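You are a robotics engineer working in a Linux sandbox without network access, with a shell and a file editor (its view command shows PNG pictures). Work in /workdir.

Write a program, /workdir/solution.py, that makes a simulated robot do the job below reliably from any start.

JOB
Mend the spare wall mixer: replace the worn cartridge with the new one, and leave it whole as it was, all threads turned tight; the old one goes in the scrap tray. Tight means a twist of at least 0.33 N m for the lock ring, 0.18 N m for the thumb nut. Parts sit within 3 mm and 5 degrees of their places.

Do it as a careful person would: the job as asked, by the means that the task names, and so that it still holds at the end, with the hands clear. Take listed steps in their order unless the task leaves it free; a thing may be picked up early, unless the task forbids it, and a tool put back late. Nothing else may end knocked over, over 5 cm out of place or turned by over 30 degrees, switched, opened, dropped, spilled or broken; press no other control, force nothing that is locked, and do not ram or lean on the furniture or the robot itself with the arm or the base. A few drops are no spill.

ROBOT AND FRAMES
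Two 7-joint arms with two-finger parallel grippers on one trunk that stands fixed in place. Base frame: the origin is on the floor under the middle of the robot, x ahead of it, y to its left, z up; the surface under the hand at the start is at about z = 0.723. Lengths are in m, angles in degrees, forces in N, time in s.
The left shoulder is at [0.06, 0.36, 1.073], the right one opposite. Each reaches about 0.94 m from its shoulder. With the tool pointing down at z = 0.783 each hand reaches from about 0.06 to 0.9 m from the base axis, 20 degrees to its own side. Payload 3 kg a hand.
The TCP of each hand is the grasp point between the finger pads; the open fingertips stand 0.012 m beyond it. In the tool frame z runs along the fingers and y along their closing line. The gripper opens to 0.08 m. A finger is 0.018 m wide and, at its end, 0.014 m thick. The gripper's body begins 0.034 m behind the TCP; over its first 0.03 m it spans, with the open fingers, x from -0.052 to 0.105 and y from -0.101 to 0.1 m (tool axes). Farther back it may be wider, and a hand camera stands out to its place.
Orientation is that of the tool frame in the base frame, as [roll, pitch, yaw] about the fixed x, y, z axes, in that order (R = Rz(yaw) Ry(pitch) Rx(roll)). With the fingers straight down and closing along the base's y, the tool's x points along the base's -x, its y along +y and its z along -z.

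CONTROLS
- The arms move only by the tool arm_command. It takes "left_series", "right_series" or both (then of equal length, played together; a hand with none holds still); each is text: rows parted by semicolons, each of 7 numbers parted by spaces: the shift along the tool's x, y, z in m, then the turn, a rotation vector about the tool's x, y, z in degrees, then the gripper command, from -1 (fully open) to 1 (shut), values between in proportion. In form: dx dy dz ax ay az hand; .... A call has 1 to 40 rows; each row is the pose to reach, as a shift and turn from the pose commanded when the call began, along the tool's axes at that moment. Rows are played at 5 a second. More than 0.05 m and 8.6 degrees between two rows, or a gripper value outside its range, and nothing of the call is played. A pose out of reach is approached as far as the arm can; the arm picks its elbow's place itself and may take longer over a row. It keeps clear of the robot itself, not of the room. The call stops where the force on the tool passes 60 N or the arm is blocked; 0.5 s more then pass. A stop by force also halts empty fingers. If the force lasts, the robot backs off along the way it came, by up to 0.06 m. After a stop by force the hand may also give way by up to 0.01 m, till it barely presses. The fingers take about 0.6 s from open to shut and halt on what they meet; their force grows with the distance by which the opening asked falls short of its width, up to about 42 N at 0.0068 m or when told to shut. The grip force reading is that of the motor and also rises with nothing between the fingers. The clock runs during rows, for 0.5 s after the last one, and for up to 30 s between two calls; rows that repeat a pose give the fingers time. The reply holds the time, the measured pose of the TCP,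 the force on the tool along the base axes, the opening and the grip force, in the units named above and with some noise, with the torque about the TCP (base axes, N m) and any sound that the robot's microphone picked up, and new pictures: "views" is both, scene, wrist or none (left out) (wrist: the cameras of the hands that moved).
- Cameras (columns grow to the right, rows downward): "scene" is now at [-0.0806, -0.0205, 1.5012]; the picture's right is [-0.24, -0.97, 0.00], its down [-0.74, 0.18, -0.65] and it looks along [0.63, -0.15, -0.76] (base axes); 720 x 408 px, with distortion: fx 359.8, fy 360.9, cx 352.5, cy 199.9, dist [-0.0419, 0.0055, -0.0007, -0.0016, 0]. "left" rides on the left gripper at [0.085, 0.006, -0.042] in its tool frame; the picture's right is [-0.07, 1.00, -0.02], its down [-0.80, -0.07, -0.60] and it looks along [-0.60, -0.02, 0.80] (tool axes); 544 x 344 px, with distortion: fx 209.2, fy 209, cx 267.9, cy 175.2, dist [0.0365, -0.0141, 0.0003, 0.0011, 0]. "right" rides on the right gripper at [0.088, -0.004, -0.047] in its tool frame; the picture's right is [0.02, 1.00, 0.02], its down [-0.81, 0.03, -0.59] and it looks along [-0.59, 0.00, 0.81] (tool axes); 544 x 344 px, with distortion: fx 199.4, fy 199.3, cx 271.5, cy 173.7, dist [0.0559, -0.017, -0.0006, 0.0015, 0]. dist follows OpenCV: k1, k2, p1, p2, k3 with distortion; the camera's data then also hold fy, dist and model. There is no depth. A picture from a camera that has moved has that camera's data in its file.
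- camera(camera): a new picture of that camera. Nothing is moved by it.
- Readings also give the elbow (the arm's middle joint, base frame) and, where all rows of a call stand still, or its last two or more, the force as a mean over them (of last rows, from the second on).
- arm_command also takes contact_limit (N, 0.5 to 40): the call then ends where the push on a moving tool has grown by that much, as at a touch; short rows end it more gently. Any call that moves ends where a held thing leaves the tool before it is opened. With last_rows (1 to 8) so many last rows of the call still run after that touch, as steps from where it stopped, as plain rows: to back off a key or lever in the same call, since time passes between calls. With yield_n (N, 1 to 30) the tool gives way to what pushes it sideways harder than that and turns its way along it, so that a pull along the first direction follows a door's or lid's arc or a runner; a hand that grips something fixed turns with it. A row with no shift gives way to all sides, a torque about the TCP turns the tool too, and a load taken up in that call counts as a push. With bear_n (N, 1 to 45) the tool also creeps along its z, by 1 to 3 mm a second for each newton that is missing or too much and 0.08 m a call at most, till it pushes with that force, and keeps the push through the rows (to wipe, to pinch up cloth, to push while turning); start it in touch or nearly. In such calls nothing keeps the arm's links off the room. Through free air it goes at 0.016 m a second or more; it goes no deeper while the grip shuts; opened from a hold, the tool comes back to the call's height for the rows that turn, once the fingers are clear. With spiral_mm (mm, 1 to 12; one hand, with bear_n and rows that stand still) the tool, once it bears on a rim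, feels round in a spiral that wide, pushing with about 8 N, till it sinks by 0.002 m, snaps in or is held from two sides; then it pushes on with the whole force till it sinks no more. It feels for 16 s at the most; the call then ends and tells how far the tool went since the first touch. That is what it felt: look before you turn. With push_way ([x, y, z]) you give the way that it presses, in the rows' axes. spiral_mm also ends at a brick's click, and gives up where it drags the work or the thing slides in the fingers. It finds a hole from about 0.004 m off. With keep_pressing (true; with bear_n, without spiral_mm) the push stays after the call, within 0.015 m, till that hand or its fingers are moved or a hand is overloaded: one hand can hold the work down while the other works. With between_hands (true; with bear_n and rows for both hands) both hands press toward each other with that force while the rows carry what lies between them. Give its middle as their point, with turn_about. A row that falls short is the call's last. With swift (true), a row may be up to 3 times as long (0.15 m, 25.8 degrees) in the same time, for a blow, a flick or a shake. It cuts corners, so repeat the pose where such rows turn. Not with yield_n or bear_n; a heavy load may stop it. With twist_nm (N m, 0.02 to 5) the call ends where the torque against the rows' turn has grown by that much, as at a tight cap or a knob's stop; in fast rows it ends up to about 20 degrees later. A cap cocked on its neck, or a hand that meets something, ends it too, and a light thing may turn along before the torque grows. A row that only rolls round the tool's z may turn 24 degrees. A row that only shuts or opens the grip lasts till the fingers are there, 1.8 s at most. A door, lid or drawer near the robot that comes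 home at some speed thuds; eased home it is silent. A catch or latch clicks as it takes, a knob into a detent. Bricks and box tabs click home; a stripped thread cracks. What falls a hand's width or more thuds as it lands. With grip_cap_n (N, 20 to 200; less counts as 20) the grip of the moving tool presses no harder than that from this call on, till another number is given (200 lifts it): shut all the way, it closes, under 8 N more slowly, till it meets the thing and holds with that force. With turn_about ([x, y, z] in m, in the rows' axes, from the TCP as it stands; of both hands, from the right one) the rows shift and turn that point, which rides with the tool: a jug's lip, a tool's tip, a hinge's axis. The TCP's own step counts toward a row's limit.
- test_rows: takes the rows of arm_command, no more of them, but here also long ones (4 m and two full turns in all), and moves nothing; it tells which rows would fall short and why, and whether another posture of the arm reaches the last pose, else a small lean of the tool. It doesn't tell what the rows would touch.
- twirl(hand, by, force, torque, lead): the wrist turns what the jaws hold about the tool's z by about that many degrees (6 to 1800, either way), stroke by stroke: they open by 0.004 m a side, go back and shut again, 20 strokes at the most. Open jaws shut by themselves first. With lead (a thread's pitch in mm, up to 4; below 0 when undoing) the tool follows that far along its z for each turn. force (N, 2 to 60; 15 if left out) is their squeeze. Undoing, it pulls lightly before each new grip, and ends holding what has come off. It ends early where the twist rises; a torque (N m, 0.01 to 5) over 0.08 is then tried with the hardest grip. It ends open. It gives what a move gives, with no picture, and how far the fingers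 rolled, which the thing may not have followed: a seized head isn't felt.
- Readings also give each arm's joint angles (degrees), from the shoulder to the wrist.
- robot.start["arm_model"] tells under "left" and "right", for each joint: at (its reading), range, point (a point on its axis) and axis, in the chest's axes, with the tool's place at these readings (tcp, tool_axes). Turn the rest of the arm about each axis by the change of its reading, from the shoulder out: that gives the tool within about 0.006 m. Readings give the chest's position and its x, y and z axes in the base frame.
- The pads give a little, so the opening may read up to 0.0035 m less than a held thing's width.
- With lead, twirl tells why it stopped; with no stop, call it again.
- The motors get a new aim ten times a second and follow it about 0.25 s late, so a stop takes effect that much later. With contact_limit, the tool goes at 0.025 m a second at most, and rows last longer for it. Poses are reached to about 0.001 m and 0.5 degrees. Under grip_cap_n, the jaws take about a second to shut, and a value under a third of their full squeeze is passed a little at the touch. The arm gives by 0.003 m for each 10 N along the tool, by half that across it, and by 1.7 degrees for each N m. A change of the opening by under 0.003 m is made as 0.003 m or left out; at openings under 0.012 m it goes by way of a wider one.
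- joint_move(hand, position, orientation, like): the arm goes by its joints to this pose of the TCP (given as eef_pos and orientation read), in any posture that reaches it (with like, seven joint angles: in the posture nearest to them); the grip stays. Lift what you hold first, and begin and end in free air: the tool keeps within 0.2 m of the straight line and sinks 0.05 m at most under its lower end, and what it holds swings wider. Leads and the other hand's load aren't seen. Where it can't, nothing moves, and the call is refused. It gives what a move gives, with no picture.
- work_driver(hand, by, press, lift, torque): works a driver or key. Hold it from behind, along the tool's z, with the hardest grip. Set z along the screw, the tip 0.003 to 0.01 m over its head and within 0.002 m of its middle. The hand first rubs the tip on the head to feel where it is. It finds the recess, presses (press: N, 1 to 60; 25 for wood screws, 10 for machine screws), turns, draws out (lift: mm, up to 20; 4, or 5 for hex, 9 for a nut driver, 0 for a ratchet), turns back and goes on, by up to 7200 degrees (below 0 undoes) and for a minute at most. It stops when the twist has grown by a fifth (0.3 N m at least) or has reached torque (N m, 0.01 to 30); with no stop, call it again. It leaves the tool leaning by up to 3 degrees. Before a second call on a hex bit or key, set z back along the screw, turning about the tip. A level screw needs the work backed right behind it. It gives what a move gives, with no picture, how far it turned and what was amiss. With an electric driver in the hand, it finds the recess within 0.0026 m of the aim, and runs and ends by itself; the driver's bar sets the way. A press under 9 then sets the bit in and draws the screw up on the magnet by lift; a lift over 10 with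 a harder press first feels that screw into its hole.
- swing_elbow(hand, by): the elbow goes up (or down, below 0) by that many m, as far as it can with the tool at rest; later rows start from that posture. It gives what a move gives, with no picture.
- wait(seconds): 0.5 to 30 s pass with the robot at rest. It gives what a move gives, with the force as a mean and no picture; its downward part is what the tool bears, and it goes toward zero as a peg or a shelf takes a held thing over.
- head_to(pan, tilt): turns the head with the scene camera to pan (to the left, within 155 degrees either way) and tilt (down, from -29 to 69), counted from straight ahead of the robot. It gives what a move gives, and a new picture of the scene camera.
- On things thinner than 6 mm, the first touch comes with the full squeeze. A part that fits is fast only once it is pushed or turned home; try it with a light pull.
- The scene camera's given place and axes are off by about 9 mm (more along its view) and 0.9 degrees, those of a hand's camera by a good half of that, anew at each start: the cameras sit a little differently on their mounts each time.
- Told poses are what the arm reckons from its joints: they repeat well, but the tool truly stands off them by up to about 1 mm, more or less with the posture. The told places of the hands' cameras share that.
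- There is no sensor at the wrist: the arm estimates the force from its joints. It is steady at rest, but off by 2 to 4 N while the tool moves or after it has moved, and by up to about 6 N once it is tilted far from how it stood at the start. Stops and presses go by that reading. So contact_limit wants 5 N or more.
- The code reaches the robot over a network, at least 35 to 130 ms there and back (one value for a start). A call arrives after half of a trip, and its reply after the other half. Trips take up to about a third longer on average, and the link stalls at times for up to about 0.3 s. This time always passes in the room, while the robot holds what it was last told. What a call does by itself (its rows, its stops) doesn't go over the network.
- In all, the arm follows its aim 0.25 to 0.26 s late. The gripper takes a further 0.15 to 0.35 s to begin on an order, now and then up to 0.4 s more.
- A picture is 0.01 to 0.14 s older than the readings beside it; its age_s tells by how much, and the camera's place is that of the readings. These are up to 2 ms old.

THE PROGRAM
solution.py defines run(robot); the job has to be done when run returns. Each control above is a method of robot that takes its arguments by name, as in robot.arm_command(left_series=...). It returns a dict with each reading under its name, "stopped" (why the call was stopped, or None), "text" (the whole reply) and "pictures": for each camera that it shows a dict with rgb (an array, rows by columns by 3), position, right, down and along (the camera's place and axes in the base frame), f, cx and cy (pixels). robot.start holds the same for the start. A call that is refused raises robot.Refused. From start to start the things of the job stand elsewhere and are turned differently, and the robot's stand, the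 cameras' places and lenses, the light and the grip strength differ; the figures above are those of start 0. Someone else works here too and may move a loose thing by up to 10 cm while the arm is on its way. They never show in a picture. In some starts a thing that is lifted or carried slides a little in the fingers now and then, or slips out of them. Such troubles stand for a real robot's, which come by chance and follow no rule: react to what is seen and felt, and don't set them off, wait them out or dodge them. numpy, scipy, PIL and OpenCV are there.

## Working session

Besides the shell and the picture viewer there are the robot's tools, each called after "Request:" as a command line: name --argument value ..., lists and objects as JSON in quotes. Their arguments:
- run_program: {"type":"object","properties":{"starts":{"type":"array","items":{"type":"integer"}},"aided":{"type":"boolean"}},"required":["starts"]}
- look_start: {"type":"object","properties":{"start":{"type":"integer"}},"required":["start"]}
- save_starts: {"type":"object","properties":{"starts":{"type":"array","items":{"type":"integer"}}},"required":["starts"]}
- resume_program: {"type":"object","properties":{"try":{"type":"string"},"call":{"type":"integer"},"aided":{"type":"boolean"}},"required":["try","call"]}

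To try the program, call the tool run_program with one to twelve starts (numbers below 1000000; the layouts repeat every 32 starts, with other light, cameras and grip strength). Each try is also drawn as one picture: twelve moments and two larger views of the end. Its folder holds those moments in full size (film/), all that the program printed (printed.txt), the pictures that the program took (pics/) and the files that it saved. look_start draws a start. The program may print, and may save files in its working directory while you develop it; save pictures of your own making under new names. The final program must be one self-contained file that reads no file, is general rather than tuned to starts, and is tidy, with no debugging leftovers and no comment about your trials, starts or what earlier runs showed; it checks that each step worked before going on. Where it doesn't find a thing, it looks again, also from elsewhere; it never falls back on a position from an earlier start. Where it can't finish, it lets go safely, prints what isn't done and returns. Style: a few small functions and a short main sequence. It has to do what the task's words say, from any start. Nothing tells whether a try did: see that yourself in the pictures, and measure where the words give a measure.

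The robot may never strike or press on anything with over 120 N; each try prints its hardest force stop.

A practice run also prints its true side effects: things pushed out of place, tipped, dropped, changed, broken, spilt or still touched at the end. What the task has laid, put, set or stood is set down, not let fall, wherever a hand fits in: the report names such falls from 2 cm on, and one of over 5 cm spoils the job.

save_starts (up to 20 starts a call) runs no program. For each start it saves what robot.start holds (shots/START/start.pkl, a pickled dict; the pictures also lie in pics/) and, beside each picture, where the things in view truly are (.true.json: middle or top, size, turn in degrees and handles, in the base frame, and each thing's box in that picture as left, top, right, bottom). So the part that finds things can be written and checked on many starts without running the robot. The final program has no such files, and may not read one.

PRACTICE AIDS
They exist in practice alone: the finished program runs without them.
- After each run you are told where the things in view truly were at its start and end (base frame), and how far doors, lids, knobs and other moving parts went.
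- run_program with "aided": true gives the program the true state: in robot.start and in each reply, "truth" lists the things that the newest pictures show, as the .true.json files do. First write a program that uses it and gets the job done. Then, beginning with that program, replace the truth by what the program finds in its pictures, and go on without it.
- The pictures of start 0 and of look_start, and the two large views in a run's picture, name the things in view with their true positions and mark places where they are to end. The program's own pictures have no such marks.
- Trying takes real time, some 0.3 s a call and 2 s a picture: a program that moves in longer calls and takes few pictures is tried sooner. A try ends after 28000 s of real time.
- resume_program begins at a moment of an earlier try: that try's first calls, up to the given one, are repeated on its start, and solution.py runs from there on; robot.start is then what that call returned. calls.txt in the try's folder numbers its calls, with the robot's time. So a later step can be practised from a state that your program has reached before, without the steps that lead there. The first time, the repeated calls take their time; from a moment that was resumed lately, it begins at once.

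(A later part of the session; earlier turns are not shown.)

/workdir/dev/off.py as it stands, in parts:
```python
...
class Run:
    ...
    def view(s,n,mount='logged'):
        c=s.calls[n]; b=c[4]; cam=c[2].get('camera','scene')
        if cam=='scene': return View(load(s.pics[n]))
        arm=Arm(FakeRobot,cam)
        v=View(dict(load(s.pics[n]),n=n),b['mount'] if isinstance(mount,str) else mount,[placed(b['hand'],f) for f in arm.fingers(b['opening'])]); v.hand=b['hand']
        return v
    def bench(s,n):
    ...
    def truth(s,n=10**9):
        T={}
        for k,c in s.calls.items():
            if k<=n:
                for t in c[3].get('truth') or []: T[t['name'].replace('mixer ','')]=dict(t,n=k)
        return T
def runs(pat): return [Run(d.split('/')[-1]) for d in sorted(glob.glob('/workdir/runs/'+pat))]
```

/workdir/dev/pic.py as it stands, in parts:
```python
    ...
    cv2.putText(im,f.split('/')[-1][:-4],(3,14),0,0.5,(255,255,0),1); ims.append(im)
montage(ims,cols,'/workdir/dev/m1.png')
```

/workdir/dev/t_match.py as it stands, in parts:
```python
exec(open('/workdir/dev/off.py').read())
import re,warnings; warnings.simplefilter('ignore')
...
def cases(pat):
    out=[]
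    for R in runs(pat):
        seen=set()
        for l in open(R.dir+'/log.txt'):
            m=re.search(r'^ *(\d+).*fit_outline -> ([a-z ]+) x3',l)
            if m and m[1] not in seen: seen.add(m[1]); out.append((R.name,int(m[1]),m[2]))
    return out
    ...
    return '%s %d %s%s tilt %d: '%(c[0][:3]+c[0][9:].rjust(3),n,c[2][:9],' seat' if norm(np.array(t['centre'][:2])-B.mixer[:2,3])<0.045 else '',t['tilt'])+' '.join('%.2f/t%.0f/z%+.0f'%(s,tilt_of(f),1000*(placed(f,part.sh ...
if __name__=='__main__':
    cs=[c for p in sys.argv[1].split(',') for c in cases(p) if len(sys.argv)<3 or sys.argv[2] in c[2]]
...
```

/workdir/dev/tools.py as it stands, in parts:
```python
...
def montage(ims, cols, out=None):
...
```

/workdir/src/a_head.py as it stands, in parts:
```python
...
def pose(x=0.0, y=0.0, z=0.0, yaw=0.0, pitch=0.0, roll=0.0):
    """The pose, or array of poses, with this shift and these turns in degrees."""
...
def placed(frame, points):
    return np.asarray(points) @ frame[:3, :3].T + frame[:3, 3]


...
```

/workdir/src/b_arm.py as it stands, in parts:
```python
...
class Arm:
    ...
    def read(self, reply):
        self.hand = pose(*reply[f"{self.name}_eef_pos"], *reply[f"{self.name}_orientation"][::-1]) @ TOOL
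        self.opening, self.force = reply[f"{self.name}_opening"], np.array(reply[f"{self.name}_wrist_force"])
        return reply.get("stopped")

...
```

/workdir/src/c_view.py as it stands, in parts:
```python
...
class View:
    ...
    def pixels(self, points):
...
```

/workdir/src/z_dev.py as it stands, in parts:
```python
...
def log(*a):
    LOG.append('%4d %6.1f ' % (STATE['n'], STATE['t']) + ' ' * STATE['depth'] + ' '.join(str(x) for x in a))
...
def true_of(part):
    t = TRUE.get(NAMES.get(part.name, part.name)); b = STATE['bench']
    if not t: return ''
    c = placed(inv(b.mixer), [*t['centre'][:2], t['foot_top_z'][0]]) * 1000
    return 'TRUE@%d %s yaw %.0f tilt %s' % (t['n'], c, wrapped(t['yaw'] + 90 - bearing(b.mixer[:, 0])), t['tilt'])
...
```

```bash
cd /workdir; W=150 dev/lg 025_start8 | grep -v "FIT\|{12}\|{10}\|{6}\|wait\|END" | sed 's/measure -> //' | uniq -f2 | head -70
```

```text
 7 591.1 MEASURED new cartridge [13.8 -185.3 0. -66.7 0. 0. ] tilt 0 TRUE@7 [13.1 -183.7 1.2] yaw -68 tilt 0 
 7 591.1 choose_grip -> right [13.8 -185.3 61.2 23.3 0. 0. ] w 9.1 
 17 604.5 grasp -> opening 9.8 
 19 611.0 ** SLID new cartridge [-1.4 -0.1 -0.2 0.6 41. ] open 9.8
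 38 640.3 MEASURED new cartridge [-109.9 -259.2 13.8 89. 90. 0. ] tilt 90 TRUE@38 [-110.1 -218.5 -6.8] yaw -91 tilt 90 (4s)
 38 640.3 tip_over new cartridge
 38 640.3 choose_grip -> None 
 38 640.3 choose_grip -> right [-109.2 -220.5 19. 89. 0. 0. ] w 27.6 
 47 656.7 grasp -> opening 26.6 
 47 656.7 set_down [-258.8 -299.8 13.8 -0.5 90. 0. ]
 65 685.3 MEASURED new cartridge [-259.2 -301.2 13.8 -0.1 90. 0. ] tilt 90 TRUE@65 [-218.1 -300.1 -6.8] yaw 179 tilt 90 (4s)
 65 685.3 tip_over new cartridge
 65 685.3 choose_grip -> right [-220.6 -301.3 19. -0.1 45. 0. ] w 27.6 
 75 701.4 grasp -> opening 26.6 
 75 701.4 set_down [-242.3 -297.7 2.4 -44.5 10. 0. ]
 92 730.4 MEASURED new cartridge [-241.1 -298.6 0. 77.4 0. 0. ] tilt 0 TRUE@92 [-240.5 -297.6 1.2] yaw -174 tilt 0 (5s)
 106 753.3 MEASURED thumb nut [-159. 61. 0. 14.5 0. 0. ] tilt 0 TRUE@106 [-159.5 61. 1.2] yaw 0 tilt 0 
 106 753.3 choose_grip -> right [-159. 61. 16.9 -0. 0. 0. ] w 26.1 
 115 764.7 grasp -> opening 24.6 
 118 775.5 ** SLID thumb nut [-0.1 0.3 -0.4 -0.5 50. ] open 24.6
 124 784.0 ** MOVED thumb nut since 123 [0.567, -0.387, 0.803] -103.0 -> [0.567, -0.387, 0.874] -103.0 50 hand [558. -401.6 807.4]
 125 785.1 ** MOVED thumb nut since 124 [0.567, -0.387, 0.874] -103.0 -> [0.563, -0.402, 0.874] -103.0 50 hand [558.2 -401.2 877.8]
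 127 793.6 ** MOVED thumb nut since 126 [0.566, -0.392, 0.874] -103.0 -> [0.566, -0.391, 0.804] -103.0 50 hand [558.3 -401.2 877.6]
 129 796.1 ** MOVED thumb nut since 128 [0.567, -0.387, 0.804] -103.0 -> [0.567, -0.387, 0.874] -103.0 50 hand [558.6 -400.5 807.7]
 130 797.3 ** MOVED thumb nut since 129 [0.567, -0.387, 0.874] -103.0 -> [0.563, -0.403, 0.874] -104.0 50 hand [558.7 -401.3 878. ]
 132 806.2 ** MOVED thumb nut since 131 [0.561, -0.413, 0.874] -104.0 -> [0.56, -0.413, 0.803] -105.0 50 hand [558.8 -401.2 877.8]
 134 808.9 ** MOVED thumb nut since 133 [0.559, -0.418, 0.803] -105.0 -> [0.559, -0.418, 0.874] -105.0 50 hand [558.6 -401.6 807.3]
 135 810.7 ** MOVED thumb nut since 134 [0.559, -0.418, 0.874] -105.0 -> [0.563, -0.403, 0.874] -104.0 50 hand [558.2 -401.1 878. ]
 136 812.3 ** MOVED thumb nut since 135 [0.563, -0.403, 0.874] -104.0 -> [0.488, -0.373, 0.739] -108.0 0 hand [558.9 -401.5 877.6]
 136 812.3 ** ['heard: thud']
 147 830.8 MEASURED thumb nut [-174.4 -290.3 0. 14.5 0. 0. ] tilt 0 TRUE@147 [-174.3 -289.8 1.2] yaw -4 tilt 0 
 157 849.0 MEASURED lock ring [-159.3 -160.3 0. 14.5 0. 0. ] tilt 0 TRUE@157 [-159.3 -160. 1.2] yaw 107 tilt 0 
 157 849.0 choose_grip -> right [-159.3 -160.3 31. -0. 0. 0. ] w 46.9 
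 166 859.7 grasp -> opening 47.9 
 168 864.6 ** SLID lock ring [0.7 -0.5 0.2 14.6 60. ] open 47.9
 193 899.8 False 
 230 963.0 MEASURED lock ring [-266.4 -157.2 31.3 94.3 3.5 -180. ] tilt 177 TRUE@230 [-266. -158.6 1.2] yaw -108 tilt 180 (3s)
 230 963.0 tip_over lock ring
 230 963.0 choose_grip -> None 
 230 963.0 choose_grip -> right [-266.3 -158. 19.1 94.3 -15. 0. ] w 46.5 
 243 983.4 grasp -> opening 47.9 
 243 983.4 set_down [-225.9 -162.5 30.8 -10.1 73.5 -180. ]
 260 1013.7 MEASURED lock ring [-214.7 -159.4 23.3 172.9 90. 0. ] tilt 90 TRUE@260 [-229.4 -156.4 -7.8] yaw 172 tilt 90 (3s)
 260 1013.7 tip_over lock ring
 260 1013.7 choose_grip -> None 
 260 1013.7 choose_grip -> right [-228.6 -157.7 23.3 172.9 50. 0. ] w 46.5 
 268 1030.9 grasp -> opening 46.8 
 268 1030.9 set_down [-243.8 -159.6 6. -6.6 15. -0. ]
 270 1038.6 ** SLID lock ring [-0.2 0.7 0.4 4.5 -21. ] open 46.8
 286 1064.9 MEASURED lock ring [-241.5 -159.8 0. 14.5 0. 0. ] tilt 0 TRUE@286 [-241. -159.4 1.2] yaw 26 tilt 0 (3s)
 296 1084.2 MEASURED cover sleeve [-159.9 180.4 0. 14.5 0. 0. ] tilt 0 TRUE@296 [-159.4 180.8 1.2] yaw -1 tilt 0 
 296 1084.2 choose_grip -> right [-159.9 180.4 39.2 -0. 0. 0. ] w 56.2 
 305 1095.9 grasp -> opening 55.7 
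 307 1100.8 ** SLID cover sleeve [-1.3 -0.2 -0.9 -0.4 60. ] open 55.7
 326 1139.1 MEASURED cover sleeve [-143.2 100.5 0. 14.5 0. 0. ] tilt 0 TRUE@326 [-143.1 101.4 1.2] yaw -1 tilt 0 (4s)
```

```bash
cd /workdir/dev && cat > t_key.py <<'EOF'
exec(open('/workdir/dev/off.py').read())
import re,warnings; warnings.simplefilter('ignore')
def keycases(pats):
    for pat in pats:
      for R in runs(pat):
        seen=set()
        for l in open(R.dir+'/log.txt'):
            m=re.search(r'^ *(\d+).*fit_outline -> new cartridge x3',l)
            if m and m[1] not in seen:
                seen.add(m[1]); n=int(m[1]); B=R.bench(n); t=R.truth(n).get('new cartridge')
                if not t or t['n']!=n or t['tilt']>5 or t['foot_top_z'][0]-B.mixer[2,3]>0.03: continue
                views=[R.view(k) for k in [k for k in sorted(R.pics) if k<=n][-3:]]
                T=pose(*t['centre'][:2],t['foot_top_z'][0],t['yaw']+90)@pose(x=0.0019)
                yield R,n,B,views,T
if __name__=='__main__':
    ims=[]
    for R,n,B,views,T in keycases(['024_start22','025*']):
        if (R.name[:3],n) in (('024',259),('024',300),('025',92),('025',7)):
            for v in views:
                c=v.pixels(placed(T,[0,0,0.025])); A=np.array([[-3.2,0,110+3.2*c[0]],[0,-3.2,110+3.2*c[1]]])
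                im=(255*(cv2.warpAffine(v.rgb,A,(220,220),flags=cv2.INTER_CUBIC).clip(0,255)/255)**.7).astype(np.uint8)
                k=v.pixels(placed(T,np.array([-14.5,0,17.5])*B.unit))@A[:,:2].T+A[:,2]; cv2.circle(im,tuple(map(int,k)),18,(255,255,0),1)
                cv2.putText(im,'%s %d'%(R.name[:3],n),(3,13),0,.45,(255,255,0),1); ims.append(im)
    montage(ims,6,'/workdir/dev/m1.png')
EOF
python3 t_key.py
```

```text
(no output)
```

View /workdir/dev/m1.png

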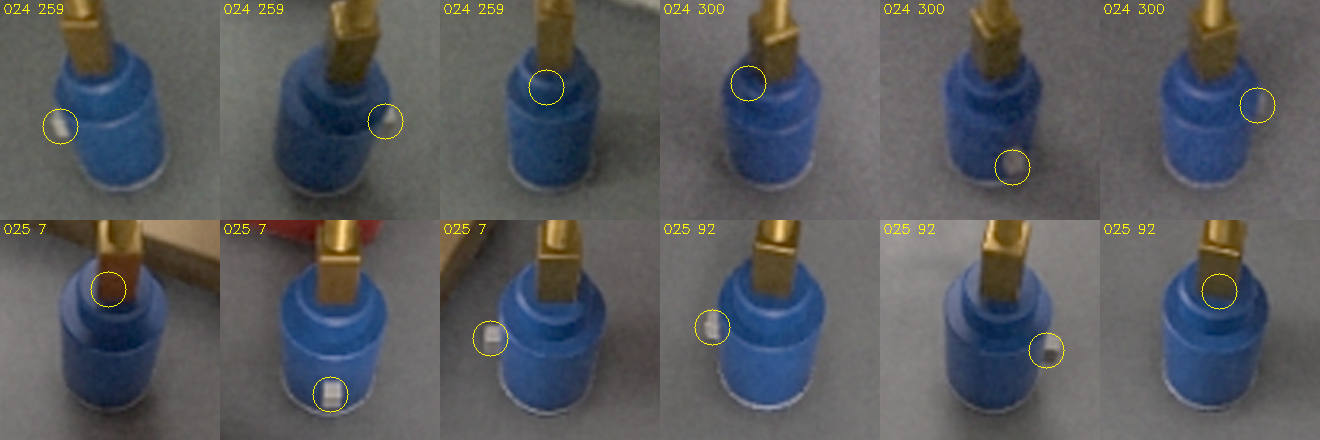

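```bash
cd /workdir && ls && ls src dev && wc -l src/*.py && cat build.sh && cat src/a_head.py src/b_arm.py
```

```text
__pycache__
build.sh
dev
pics
runs
shots
solution.py
src
start0
dev:
base.py
cal0.npy
cl.py
coarse.py
e1.py
e2.py
e3.py
ed.py
ev
lg
lib0.py
m1.png
m2.png
m3.png
mkx.py
models.py
off.py
pic.py
sc.py
sheet.py
src_v1
t1.py
t2.py
t3.py
t4.py
t5.py
t6.py
t7.py
t8.py
t_key.py
t_match.py
tools.py
v0.py
v1.py
viz.py
x_drop.py
z.png

src:
a_head.py
b_arm.py
c_view.py
d_parts.py
e_bench.py
f_find.py
g_handle.py
h_steps.py
x1.py
z_dev.py
  131 src/a_head.py
  122 src/b_arm.py
  105 src/c_view.py
   77 src/d_parts.py
  133 src/e_bench.py
  206 src/f_find.py
  207 src/g_handle.py
  128 src/h_steps.py
   36 src/x1.py
  113 src/z_dev.py
 1258 total
#!/bin/bash
cd /workdir/src
if [ "$1" = final ]; then cat [a-h]_*.py > ../solution.py; else cat [a-h]_*.py z_dev.py $1 > ../solution.py; fi
python3 -m py_compile ../solution.py && wc -l ../solution.py
"""Mends the spare wall mixer: takes it apart, swaps the cartridge and builds it up again.

Poses are 4 x 4 matrices in the base frame. A part's frame has its origin under its axis, z along
the axis and -x toward its blade or key. The mixer's frame lies likewise on the table. A hand's
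frame has its origin at the TCP, z toward the wrist and -x toward the camera.
"""
import itertools
from dataclasses import dataclass
from functools import cached_property

import cv2
import numpy as np
from numpy.linalg import inv, norm
from scipy import ndimage
from scipy.optimize import least_squares
from scipy.spatial import ConvexHull, cKDTree
from scipy.spatial.transform import Rotation

MM = 0.001


class Trouble(Exception):
    """A step did not work."""


# ---------------------------------------------------------------- geometry

def pose(x=0.0, y=0.0, z=0.0, yaw=0.0, pitch=0.0, roll=0.0):
    """The pose, or array of poses, with this shift and these turns in degrees."""
    values = np.stack(np.broadcast_arrays(x, y, z, yaw, pitch, roll), -1)
    flat = values.reshape(-1, 6)
    result = np.tile(np.eye(4), (len(flat), 1, 1))
    result[:, :3, :3] = Rotation.from_euler("ZYX", flat[:, 3:], degrees=True).as_matrix()
    result[:, :3, 3] = flat[:, :3]
    return result.reshape(*values.shape[:-1], 4, 4)


def numbers(frame):
    """The arguments for which pose() gives this frame."""
    return np.r_[frame[:3, 3], Rotation.from_matrix(frame[:3, :3]).as_euler("ZYX", degrees=True)]


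def placed(frame, points):
    return np.asarray(points) @ frame[:3, :3].T + frame[:3, 3]


def raised(frame, height):
    return pose(z=height) @ frame


def bearing(vector):
    return np.degrees(np.arctan2(vector[1], vector[0]))


def tilt_of(frame):
    return np.degrees(np.arccos(np.clip(frame[2, 2], -1, 1)))


def wrapped(angle, middle=0.0):
    return (angle - middle + 180) % 360 - 180 + middle


def apart(a, b):
    """The level distance between two poses."""
    return norm(a[:2, 3] - b[:2, 3])


def level_grid(centre, reach, step):
    ticks = np.arange(-round(reach / step), round(reach / step) + 1) * step
    x, y = np.meshgrid(ticks, ticks, indexing="ij")
    return np.dstack([x, y, 0 * x]) + centre


def block(*ranges, step=8):
    """Points all over a box, from its ranges along x, y and z in mm."""
    ticks = [np.linspace(low, high, int((high - low) / step) + 2) for low, high in ranges]
    points = np.stack(np.meshgrid(*ticks), -1).reshape(-1, 3)
    return points[((points == points.min(0)) | (points == points.max(0))).any(1)] * MM


def lathe(*profile, sides=32):
    """The corners of a turned solid with these (radius, height) pairs."""
    angle = (np.arange(sides) + 0.5) * 2 * np.pi / sides
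    return np.concatenate([np.c_[r * np.cos(angle), r * np.sin(angle), 0 * angle + z] for r, z in profile])


def bar(*sections):
    """The corners of a bar along x with these (x, half width, bottom, top) sections."""
    return np.array([[x, side * half, z] for x, half, *heights in sections for z in heights for side in (-1, 1)])


class Shape:
    """Short edge pieces of some convex solids and of the rims of their holes, all given in mm."""

    def __init__(self, solids, rims, unit):
        self.hulls = [ConvexHull(corners * unit) for corners in solids]
        self.middle = self.hulls[0].min_bound / 2 + self.hulls[0].max_bound / 2
        edges = []
        for hull in self.hulls:
            for (face, k), other in np.ndenumerate(hull.neighbors):
                n0, n1 = hull.equations[[face, other], :3]
                if face < other and n0 @ n1 < 0.999:
                    edges.append((*hull.points[np.delete(hull.simplices[face], k)], n0, n1, n0 @ n1 < 0.87))
        for rim in rims:
            normal, rim = [0, 0, 1 if rim[0, 2] else -1], rim * unit
            edges += [(a, b, normal, normal, True) for a, b in zip(rim, np.roll(rim, 1, 0))]
        pieces = []
        for a, b, *faces in edges:
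            count = 1 if norm(b - a) < 6 * MM else int(norm(b - a) / (3 * MM)) + 1
            pieces += [(a + (b - a) * (k + 0.5) / count, (b - a) / count, *faces) for k in range(count)]
        self.points, self.spans, *self.normals, self.sharp = map(np.array, zip(*pieces))

    def resting(self, frame):
        """The pose, turned like this frame, in which the shape touches z = 0 with its middle over the origin."""
        return pose(*-placed(frame, self.middle)[:2], -placed(frame, self.points)[:, 2].min()) @ frame

    def outline(self, eyes):
        """Which pieces show as an edge from each of these places."""
        front0, front1 = (eyes @ n.T > (n * self.points).sum(1) for n in self.normals)
        return (front0 != front1) | (front0 & self.sharp)

    def hides(self, points, eye):
        hidden = np.zeros(len(points), bool)
        for hull in self.hulls:
            normals, offsets = hull.equations[:, :3].T, hull.equations[:, 3] + 0.3 * MM
            rate = (eye - points) @ normals + 1e-12
            crossing = -(points @ normals + offsets) / rate
            hidden |= np.where(rate < 0, crossing, 0).max(1) < np.where(rate > 0, crossing, 1).min(1)
        return hidden


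# ---------------------------------------------------------------- arms

TOOL = np.diag([-1.0, 1.0, -1.0, 1.0])  # the tool's frame in the hand's, and the other way round
TIPS, PALM, WRIST, WIDE = 12 * MM, 34 * MM, 210 * MM, 80 * MM
ARM_FOLDED, ARM_LENGTH = 0.32, 0.77  # from the shoulder to the wrist, with some to spare
GRIPPER_BODY = block((-105, 52), (-101, 101), (34, 110), step=11)


class Arm:
    """One arm with its last readings."""

    def __init__(self, robot, name):
        self.robot, self.name = robot, name
        self.side = 1 if name == "left" else -1
        self.shoulder = np.array([0.06, 0.36 * self.side, 1.073])
        self.home = pose(0.36, 0.52 * self.side, 1.08)
        self.mount, self.gap, self.holding = None, WIDE, 0.0  # holding: the width that the jaws shut on
        self.read(robot.start)

    def read(self, reply):
        self.hand = pose(*reply[f"{self.name}_eef_pos"], *reply[f"{self.name}_orientation"][::-1]) @ TOOL
        self.opening, self.force = reply[f"{self.name}_opening"], np.array(reply[f"{self.name}_wrist_force"])
        return reply.get("stopped")

    def heading(self, frame):
        return bearing(frame[:3, 3] - self.shoulder)

    def wrist_turn(self, hand):
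        """How far the last joint stands from the middle of its range."""
        return wrapped(bearing(hand[:, 0]) - self.heading(hand) + 45 * self.side)

    def stretch(self, hand):
        return norm(placed(hand, [0, 0, WRIST]) - self.shoulder)

    def reaches(self, hand):
        return ARM_FOLDED < self.stretch(hand) < ARM_LENGTH and abs(self.wrist_turn(hand)) < 145

    def way_to(self, goal):
        """The numbers of poses from here to the goal, turning the way round that the wrist allows."""
        ends = np.array([numbers(self.hand), numbers(goal)])
        ends[:, 3] = [self.wrist_turn(end) + self.heading(end) - 45 * self.side for end in (self.hand, goal)]
        change = ends[1] - ends[0]
        return np.linspace(*ends, int(max(norm(change[:3]) / (5 * MM), norm(change[3:]) / 3)) + 2)

    def series(self, hands):
        steps = TOOL @ inv(self.hand) @ hands @ TOOL
        turns = Rotation.from_matrix(steps[:, :3, :3]).as_rotvec(degrees=True)
        rows = [[*step[:3, 3], *turn, 1 - 2 * self.gap / WIDE] for step, turn in zip(steps, turns)]
        return {f"{self.name}_series": "; ".join(" ".join(f"{value:.5f}" for value in row) for row in rows)}

    def play(self, hands, **options):
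        stopped = self.read(self.robot.arm_command(**self.series(hands), **options))
        if "left the tool" in str(stopped) or self.opening < self.holding - 5 * MM:
            self.holding = 0.0
            raise Trouble("the part slipped out of the fingers")
        return stopped

    def follow(self, way, step):
        """Goes along this way through free air, by `step` a row at most."""
        legs = np.diff(way, axis=0, prepend=way[:1])
        rows = np.maximum(norm(legs[:, :3], axis=1) / step, norm(legs[:, 3:], axis=1) / 7.5).cumsum()
        ticks = np.linspace(0, rows[-1], int(rows[-1]) + 2)[1:]
        hands = pose(*(np.interp(ticks, rows, column) for column in way.T))
        for first in range(0, len(hands), 22):
            if self.play(hands[first:first + 22]):
                raise Trouble(f"something stopped the {self.name} arm")

    def move(self, goal, step=35 * MM):
        self.follow(self.way_to(goal), step)

    def settle(self, goal, within):
        """Makes good what the hand is short of a pose close by."""
        for _ in range(3):
            self.move(goal)
            miss = numbers(inv(goal) @ self.hand)
            if norm(miss[:3]) < within:
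                break
        if norm(miss[:3]) > within + 3 * MM or norm(miss[3:]) > 3:
            raise Trouble(f"the {self.name} arm falls short")

    def press(self, depth, force, step=2 * MM):
        """Goes straight down by this much at most. Tells whether it met something."""
        sinks = np.linspace(0, -depth, min(int(abs(depth) / step) + 2, 41))[1:]
        return bool(self.play(raised(self.hand, sinks), contact_limit=force))

    def push(self, force):
        """Pushes down with this force, giving way to side forces, and eases off again."""
        rest, aim = self.force, self.hand[:3, 3]
        for _ in range(20):
            step = np.r_[0.12 * (self.force - rest)[:2], -2.5] * MM
            aim = aim + step
            if self.play([pose(*step) @ self.hand]):
                return
            if self.force[2] - rest[2] > force:
                break
        self.play([pose(*self.hand[:3, 3] - aim) @ self.hand] * 2)

    def jaws(self, gap):
        self.gap, self.holding = min(gap, WIDE), 0.0
        self.play([self.hand])
        self.holding = self.opening if gap == 0 else 0.0

    def twirl(self, **settings):
        """Turns what is between the jaws, and tells why that ended early, if it did."""
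        stopped = self.read(self.robot.twirl(hand=self.name, force=40, **settings))
        self.gap, self.holding = self.opening, 0.0
        return stopped

    def fingers(self, gap):
        """Points on each of the two fingers, in the hand's frame."""
        points = block((-9.5, 9.5), (0, 15), (-12, 34))
        points[:, 1] = gap / 2 + points[:, 1] * np.interp(points[:, 2], [0, PALM], [1, 1.8])
        return [points, points * [1, -1, 1]]

    def bulk(self, gap):
        return np.concatenate([GRIPPER_BODY, *self.fingers(gap)])

    def look(self):
        picture = self.robot.camera(camera=self.name)["pictures"][self.name]
        return View(picture, self.mount, [placed(self.hand, finger) for finger in self.fingers(self.opening)])
```

```bash
cd /workdir && cat src/c_view.py src/d_parts.py src/e_bench.py
```

```text
# ---------------------------------------------------------------- pictures

class View:
    """A picture with its camera. `mount` corrects the camera's told place and axes."""

    def __init__(self, picture, mount=None, fingers=()):
        self.picture, self.fingers = picture, fingers
        self.rgb = np.asarray(picture["rgb"], np.float32)
        self.lens = np.array([[picture["f"], 0, picture["cx"]],
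                              [0, picture.get("fy", picture["f"]), picture["cy"]], [0, 0, 1]])
        self.distortion = np.array(picture.get("dist", np.zeros(5)), float)
        logs = np.log(cv2.GaussianBlur(self.rgb, (0, 0), 0.7) + 6)
        layers = [logs[..., 0] - logs[..., 1], logs[..., 2] - logs[..., 1], logs[..., 1]]
        self.red, self.blue, self.light = (layer - np.median(layer) for layer in layers)
        self.fields = {}
        self.remount(np.zeros(6) if mount is None else mount)

    def remount(self, mount):
        told = np.array([self.picture[name] for name in ("right", "down", "along")], float)
        self.eye = self.picture["position"] + mount[:3] @ told
        self.axes = Rotation.from_rotvec(mount[3:]).as_matrix() @ told

    def pixels(self, points):
        local = (points - self.eye) @ self.axes.T
        x, y = (local[..., k] / np.maximum(local[..., 2], MM) for k in (0, 1))
        k1, k2, p1, p2, k3 = self.distortion
        rr = np.minimum(x * x + y * y, 4)
        gain = 1 + rr * (k1 + rr * (k2 + rr * k3))
        bent = [x * gain + 2 * p1 * x * y + p2 * (rr + 2 * x * x),
                y * gain + 2 * p2 * x * y + p1 * (rr + 2 * y * y)]
        return np.stack(bent, -1) * self.lens.diagonal()[:2] + self.lens[:2, 2]

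    def sample(self, layer, points, outside=np.nan):
        """The values of a picture layer where these points show."""
        rows_columns = np.moveaxis(self.pixels(points), -1, 0)[::-1]
        return ndimage.map_coordinates(np.where(self.free, layer, outside), rows_columns, float, 1, cval=outside)

    @cached_property
    def free(self):
        """Where the hand's own fingers are not in the way."""
        mask = np.ones(self.rgb.shape[:2], np.uint8)
        for corners in self.fingers:
            cv2.fillConvexPoly(mask, cv2.convexHull(self.pixels(corners).round().astype(np.int32)), 0)
        return mask > 0

    @cached_property
    def ridges(self):
        """Thin edges at twice the picture's size, as the cosine and sine of twice their direction."""
        image = cv2.resize(np.sqrt(self.rgb + 10), None, fx=2, fy=2, interpolation=cv2.INTER_CUBIC)
        dy, dx = np.gradient(cv2.GaussianBlur(image, (0, 0), 1.4), axis=(0, 1))
        doubled = ((dx + 1j * dy) ** 2).sum(2)
        slope, angle = np.sqrt(abs(doubled)), np.angle(doubled) / 2
        grid, across = np.indices(slope.shape), np.array([np.sin(angle), np.cos(angle)])
        beside = np.maximum(*(ndimage.map_coordinates(slope, grid + k * across, order=1) for k in (-1, 1)))
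        edges = -doubled * (slope > beside) / (slope ** 2 + (4 * np.median(slope)) ** 2 + 1e-6)
        return np.dstack([edges.real, edges.imag]).astype(np.float32)

    @cached_property
    def busy(self):
        """Which pixels have clear edges near them."""
        edges = cv2.GaussianBlur(norm(self.ridges, axis=2) ** 3, (0, 0), 8)[::2, ::2]
        return ndimage.maximum_filter(edges, 25) > 0.03

    def edge_match(self, starts, ends, blur):
        """For short lines in space: their lengths in the picture, and how well an edge runs along each."""
        if blur not in self.fields:
            self.fields[blur] = cv2.GaussianBlur(self.ridges, (0, 0), 2 * blur) * 5 * blur
        a, b = self.pixels(starts), self.pixels(ends)
        at, line = (a + b).T[::-1], (b - a) @ [1, 1j] + 1e-9
        cos, sin = (ndimage.map_coordinates(self.fields[blur][..., k], at + 0.5, order=1) for k in (0, 1))
        free = ndimage.map_coordinates(self.free, at / 2, order=0)
        return abs(line), np.where(free, ((cos + 1j * sin) * line.conj() / line).real, np.nan)


def outline_score(views, shape, poses, blur, shown=None):
    """For each pose, the share of the shape's outline that lies on edges in the pictures."""
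    total, length = np.zeros(len(poses)), np.full(len(poses), 1e-6)
    turns, shifts = poses[:, :3, :3], poses[:, :3, 3]
    for k, view in enumerate(views):
        outline = shape.outline(np.einsum("nij,ni->nj", turns, view.eye - shifts))
        which, piece = np.nonzero(outline if shown is None else outline & shown[k])
        middles = np.einsum("nij,nj->ni", turns[which], shape.points[piece]) + shifts[which]
        halves = np.einsum("nij,nj->ni", turns[which], shape.spans[piece]) / 2
        size, match = view.edge_match(middles - halves, middles + halves, blur)
        total += np.bincount(which, size * np.nan_to_num(match), len(poses))
        length += np.bincount(which, size * np.where(np.isnan(match), 0.3, 1), len(poses))
    return total / length


def fit_outline(views, shape, guess, spread):
    """The best pose near the guess, and its score. `spread` is the doubt in each argument of pose(), in level axes."""
    random = np.random.default_rng(0)
    pivot = pose(*placed(guess, shape.middle), bearing(guess[:, 1]) - 90)
    offset = inv(pivot) @ guess
    best, scatter = np.zeros(6), np.diag(np.square(spread))
    for blur in (2, 2, 1.2, 1.2, 1.2, 0.7, 0.7, 0.7, 0.7):
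        shown = [~shape.hides(shape.points, placed(inv(guess), view.eye)) for view in views]
        trials = np.vstack([best, random.multivariate_normal(best, scatter, 300)])
        scores = outline_score(views, shape, pivot @ pose(*trials.T) @ offset, blur, shown)
        leaders = trials[np.argsort(-scores)[:30]]
        best, scatter = leaders[0], 1.5 * np.cov(leaders.T)
        guess = pivot @ pose(*best) @ offset
    return guess, scores.max()


# ---------------------------------------------------------------- the mixer's make

# Lengths are in mm for a mixer of the usual size; the cameras measure the size of this one.
MARKS = np.array([[0, 46.35, 55], [0, -46.35, 55],  # the hot and the cold dot, then the board's screws
                  [47.4, 116.45, 16.7], [47.4, -115.55, 16.7], [-38.1, 116.45, 16.7], [-38.1, -115.55, 16.7]])
BOARD = (-52, 62), (-129, 129), (0, 16)
CASTINGS = [((-24, 24), (-24, 24), (0, 70)), ((-12, 12), (-12, 12), (0, 82)), ((-10, 10), (-86, 86), (0, 55)),
            ((-28, 28), (-104, 104), (0, 27)), ((24, 155), (-10, 95), (0, 58))]
COLLAR_TOP, STUD_TOP, SPOUT_END = 82, 134.8, 150
CARTRIDGE = [lathe((12.2, 0), (12.2, 33.1)), lathe((8.6, 33.1), (8.6, 40.8)), lathe((5.8, 40.8), (5.8, 58.3), sides=4),
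             lathe((2.7, 58.3), (2.7, 72.5), sides=16), bar((-12, 2.1, 14, 19.9), (-15.8, 2.1, 14, 19.9))]
COLOURS = {
    "wood": lambda view: (view.red - view.blue > 0.3) & (view.red > 0.08) & (view.red < 0.5),
    "red": lambda view: view.red > 0.55,
    "blue": lambda view: view.blue - view.red > 0.5,
    "brass": lambda view: view.red - view.blue > 0.45,
    "brown": lambda view: (view.red - view.blue > 0.12) & (view.red < 0.55),
    "black": lambda view: (view.light < -0.35) & (abs(view.red - view.blue) < 0.35),
    "chrome": lambda view: abs(view.red - view.blue) < 0.35,
}


@dataclass(eq=False)
class Part:
    name: str
    shape: Shape
    colour: str
    seat: float  # the height of its foot in the whole mixer
    holds: list  # ways to grip it: TCP over its foot, width, degrees between like grips; the first is for fitting
    keyed: bool = False  # whether it fits only one way round
    proud: float = 0.0  # how far over its seat it rests until it is screwed or pushed home
    thread: tuple = None  # pitch in mm, torque to tighten it
    pose: np.ndarray = None  # None while it is not known where or how it lies
    trace: np.ndarray = None  # where to look for it first then

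    @property
    def middle(self):
        return placed(self.pose, self.shape.middle)

    @property
    def upright(self):
        return tilt_of(self.pose) < 30

    @cached_property
    def rests(self):
        """For each face that it may lie on, its poses on a level ground; the upright ones first."""
        if self.name == "lever":
            faces = [(pose(), 6), (pose(roll=180, pitch=-8), 6), *((pose(roll=roll, pitch=-5), 6) for roll in (90, -90))]
        else:
            faces = [(pose(), 360), (pose(pitch=90), 10), (pose(pitch=180), 360)][:2 if self.keyed else 3]
        return [pose(yaw=np.arange(0, 360, step)) @ self.shape.resting(face) for face, step in faces]


def make_parts(unit):
    """The parts from the top down, and the new cartridge."""
    def part(name, solids, rims, colour, seat, ledges, proud=0.0, **more):
        palm_over_stud = (STUD_TOP - seat - proud) * unit - PALM
        holds = [(max(ledge * unit + TIPS + 1.5 * MM, palm_over_stud), width * unit, turn)
                 for ledge, width, turn in ledges]
        return Part(name, Shape(solids, rims, unit), colour, seat * unit, holds, proud=proud * unit, **more)

    blade = bar((-11, 8, 1.2, 10.2), (-77, 5.9, 0.3, 9.7), (-79.8, 3.4, 0.3, 9.7))
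    stem_and_neck = [(42, 8, 90), (33.6, 17, 15)]
    return [
        part("thumb nut", [lathe((11.7, 0), (11.7, 14.3), (10, 17.3))], [], "black", 123.3, [(3, 23, 15)],
             proud=4.5, thread=(1.0, 0.3)),
        part("lever", [lathe((13, 0), (13, 18.5), (10.7, 20)), blade], [lathe((6.1, z), sides=4) for z in (0, 20)],
             "chrome", 103.3, [(3, 26, 180)], keyed=True),
        part("cover sleeve", [lathe((25, 0), (25, 29), (23, 32.1))], [lathe((9.2, 32.1)), lathe((22, 0))],
             "chrome", 70.3, [(2, 49.5, 15)]),
        part("lock ring", [lathe((20.6, 0), (20.6, 26.3))], [lathe((8.9, 26.3)), lathe((17, 0))],
             "brass", 73, [(2, 41.3, 15)], proud=4.5, thread=(1.5, 0.5)),
        part("worn cartridge", CARTRIDGE, [], "brown", 61.5, stem_and_neck, keyed=True, proud=11.5),
        part("new cartridge", CARTRIDGE, [], "blue", 61.5, stem_and_neck, keyed=True, proud=11.5),
    ]


# ---------------------------------------------------------------- the work place

TRAY_RIM = [((x, x), (-60, 60), (28, 28)) for x in (-49, 49)] + [((-49, 49), (y, y), (28, 28)) for y in (-60, 60)]
TRAY_FLOOR, CLEARANCE = 4 * MM, 15 * MM


class Bench:
    """What is known of the work place, and the arms' ways through it."""

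    def __init__(self, robot):
        self.robot = robot
        self.arms = [Arm(robot, "left"), Arm(robot, "right")]
        self.mixer = self.tray = self.held = self.grip = None  # grip: the held part's pose in the hand
        self.unit, self.parts = MM, []

    def seat(self, part):
        return raised(self.mixer, part.seat)

    @property
    def palm_on_stud(self):
        """The height of the TCP at which the palm meets the cartridge's stud."""
        return self.mixer[2, 3] + STUD_TOP * self.unit - PALM

    def on_mixer(self, part):
        return part.pose is not None and apart(part.pose, self.mixer) < 15 * MM

    def over_tray(self, points):
        return self.tray is not None and (abs(placed(inv(self.tray), points)[..., :2]) < [0.049, 0.06]).all(-1)

    def floor(self, points):
        """These points, let down on the table, the board or the tray's floor."""
        local = placed(inv(self.mixer), points)[..., :2] / self.unit
        low, high = np.transpose(BOARD)
        over_board = ((low[:2] < local) & (local < high[:2])).all(-1)
        height = over_board * high[2] * self.unit + self.over_tray(points) * TRAY_FLOOR
        return np.stack([points[..., 0], points[..., 1], self.mixer[2, 3] + height], -1)

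    def obstacles(self, leave_out):
        points = [placed(self.mixer, block(*box) * self.unit / MM) for box in [BOARD, *CASTINGS]]
        points += [placed(self.tray, block(*box)) for box in TRAY_RIM if self.tray is not None]
        points += [placed(part.pose, part.shape.points) for part in self.parts
                   if part.pose is not None and part not in leave_out]
        return np.concatenate(points)

    def headroom(self, leave_out=()):
        """A function that tells how far a set of points stays above all that stands on the table."""
        def cells(points):
            return tuple(np.clip((points[:, :2] + [0, 0.9]) / (3 * MM), 0, 599).astype(int).T)

        heights, solid = np.full((600, 600), self.mixer[2, 3]), self.obstacles(leave_out)
        np.maximum.at(heights, cells(solid), solid[:, 2])
        heights = ndimage.maximum_filter(heights, 5)
        return lambda points: (points[:, 2] - heights[cells(points)]).min()

    def safe_heights(self, way, bulk):
        """For each pose of the way, how low the hand may be with these points on it."""
        room = self.headroom([self.held])
        return np.array([hand[2, 3] - room(placed(hand, bulk)) + CLEARANCE for hand in pose(*way.T)])

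    def travel(self, goal):
        """Takes the empty hand to the goal, high enough to pass over everything, and feels its way down."""
        arm = self.arm
        level = self.safe_heights(arm.way_to(goal), arm.bulk(arm.opening)).max()
        if apart(arm.hand, goal) > 0.05:
            level = max(level, self.mixer[2, 3] + 0.11)
        if arm.hand[2, 3] < level - MM:
            arm.move(raised(arm.hand, level - arm.hand[2, 3]), 15 * MM)
        if goal[2, 3] < level - MM:
            arm.move(raised(goal, level - goal[2, 3]))
            if arm.press(level - goal[2, 3], 12, 5 * MM):
                raise Trouble("the hand met something on its way down")
        arm.move(goal)

    def carry(self, goal):
        """Takes the held part to the goal, slowly and low over the table, so that it cannot fall far."""
        arm, points = self.arm, self.held.shape.points / MM
        load = placed(self.grip, block(*zip(points.min(0), points.max(0))))
        way = arm.way_to(goal @ inv(self.grip))
        heights = self.safe_heights(way, np.vstack([arm.bulk(arm.opening), load]))
        way = np.vstack([way[0], way])
        way[1:, 2] = ndimage.maximum_filter1d(np.maximum(heights, way[:, 2].min()), 5)
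        arm.follow(way, 11 * MM)

    def change_to(self, arm):
        if arm is not self.arm:
            self.travel(self.arm.home)
            self.arm = arm
        if arm.mount is None:
            known = self.mixer, self.unit
            survey_mixer(self)
            self.mixer, self.unit = known

    def reach_for(self, point, short):
        """Goes on with the first arm if it gets this near the point, or else with the nearer one."""
        self.change_to(min(self.arms, key=lambda arm: max(norm((point - arm.shoulder)[:2]), ARM_LENGTH + short)))

    def behind(self, points):
        """How far points lie behind the end of the spout, where the leaflet may stand."""
        return placed(inv(self.mixer), points)[..., 0] - SPOUT_END * self.unit

    def drawn_in(self, hand):
        """The pose moved toward the robot until the hand is clear of the leaflet and within reach."""
        hand = pose(*-max(0, self.behind(hand[:3, 3]) + 0.115) * self.mixer[:3, 0]) @ hand
        inward = (self.arm.shoulder - hand[:3, 3]) * [0.01, 0.01, 0]
        while self.arm.stretch(hand) > ARM_LENGTH:
            hand = pose(*inward) @ hand
        while self.arm.stretch(hand) < ARM_FOLDED:
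            hand = pose(x=0.01) @ hand
        return hand

    def look_from(self, hand):
        hand = self.drawn_in(hand)
        self.travel(raised(hand, max(0, 15 * MM - self.headroom()(placed(hand, self.arm.bulk(self.arm.opening))))))
        return self.arm.look()

    def look_around(self, point):
        """Three close pictures of this point, by an arm that gets near it."""
        self.reach_for(point, 0.03)
        above = self.drawn_in(raised(pose(*point), 0.04))
        turn = np.interp(apart(above, pose(*point)), [0.04, 0.2], [90, 40])
        turn *= np.sign(self.arm.wrist_turn(self.arm.hand) - 45 * self.arm.side)
        return [self.look_from(above @ pose(yaw=self.arm.heading(above) + way * turn)) for way in (1, -1, 0)]

    def look_about(self, first):
        """Wide pictures, one by one: of this point, then of all the table."""
        points = placed(self.mixer, [(x, y, 0) for x in (0, -0.2) for y in (-0.5, -0.25, 0, 0.25)])
        for point in [first, *sorted(points, key=lambda point: norm(point - first))]:
            self.reach_for(point, 0.15)
            above = pose(*point[:2], self.mixer[2, 3] + 0.22, bearing(self.mixer[:, 0]))
            yield self.look_from(above @ pose(x=-0.04, pitch=15))
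```

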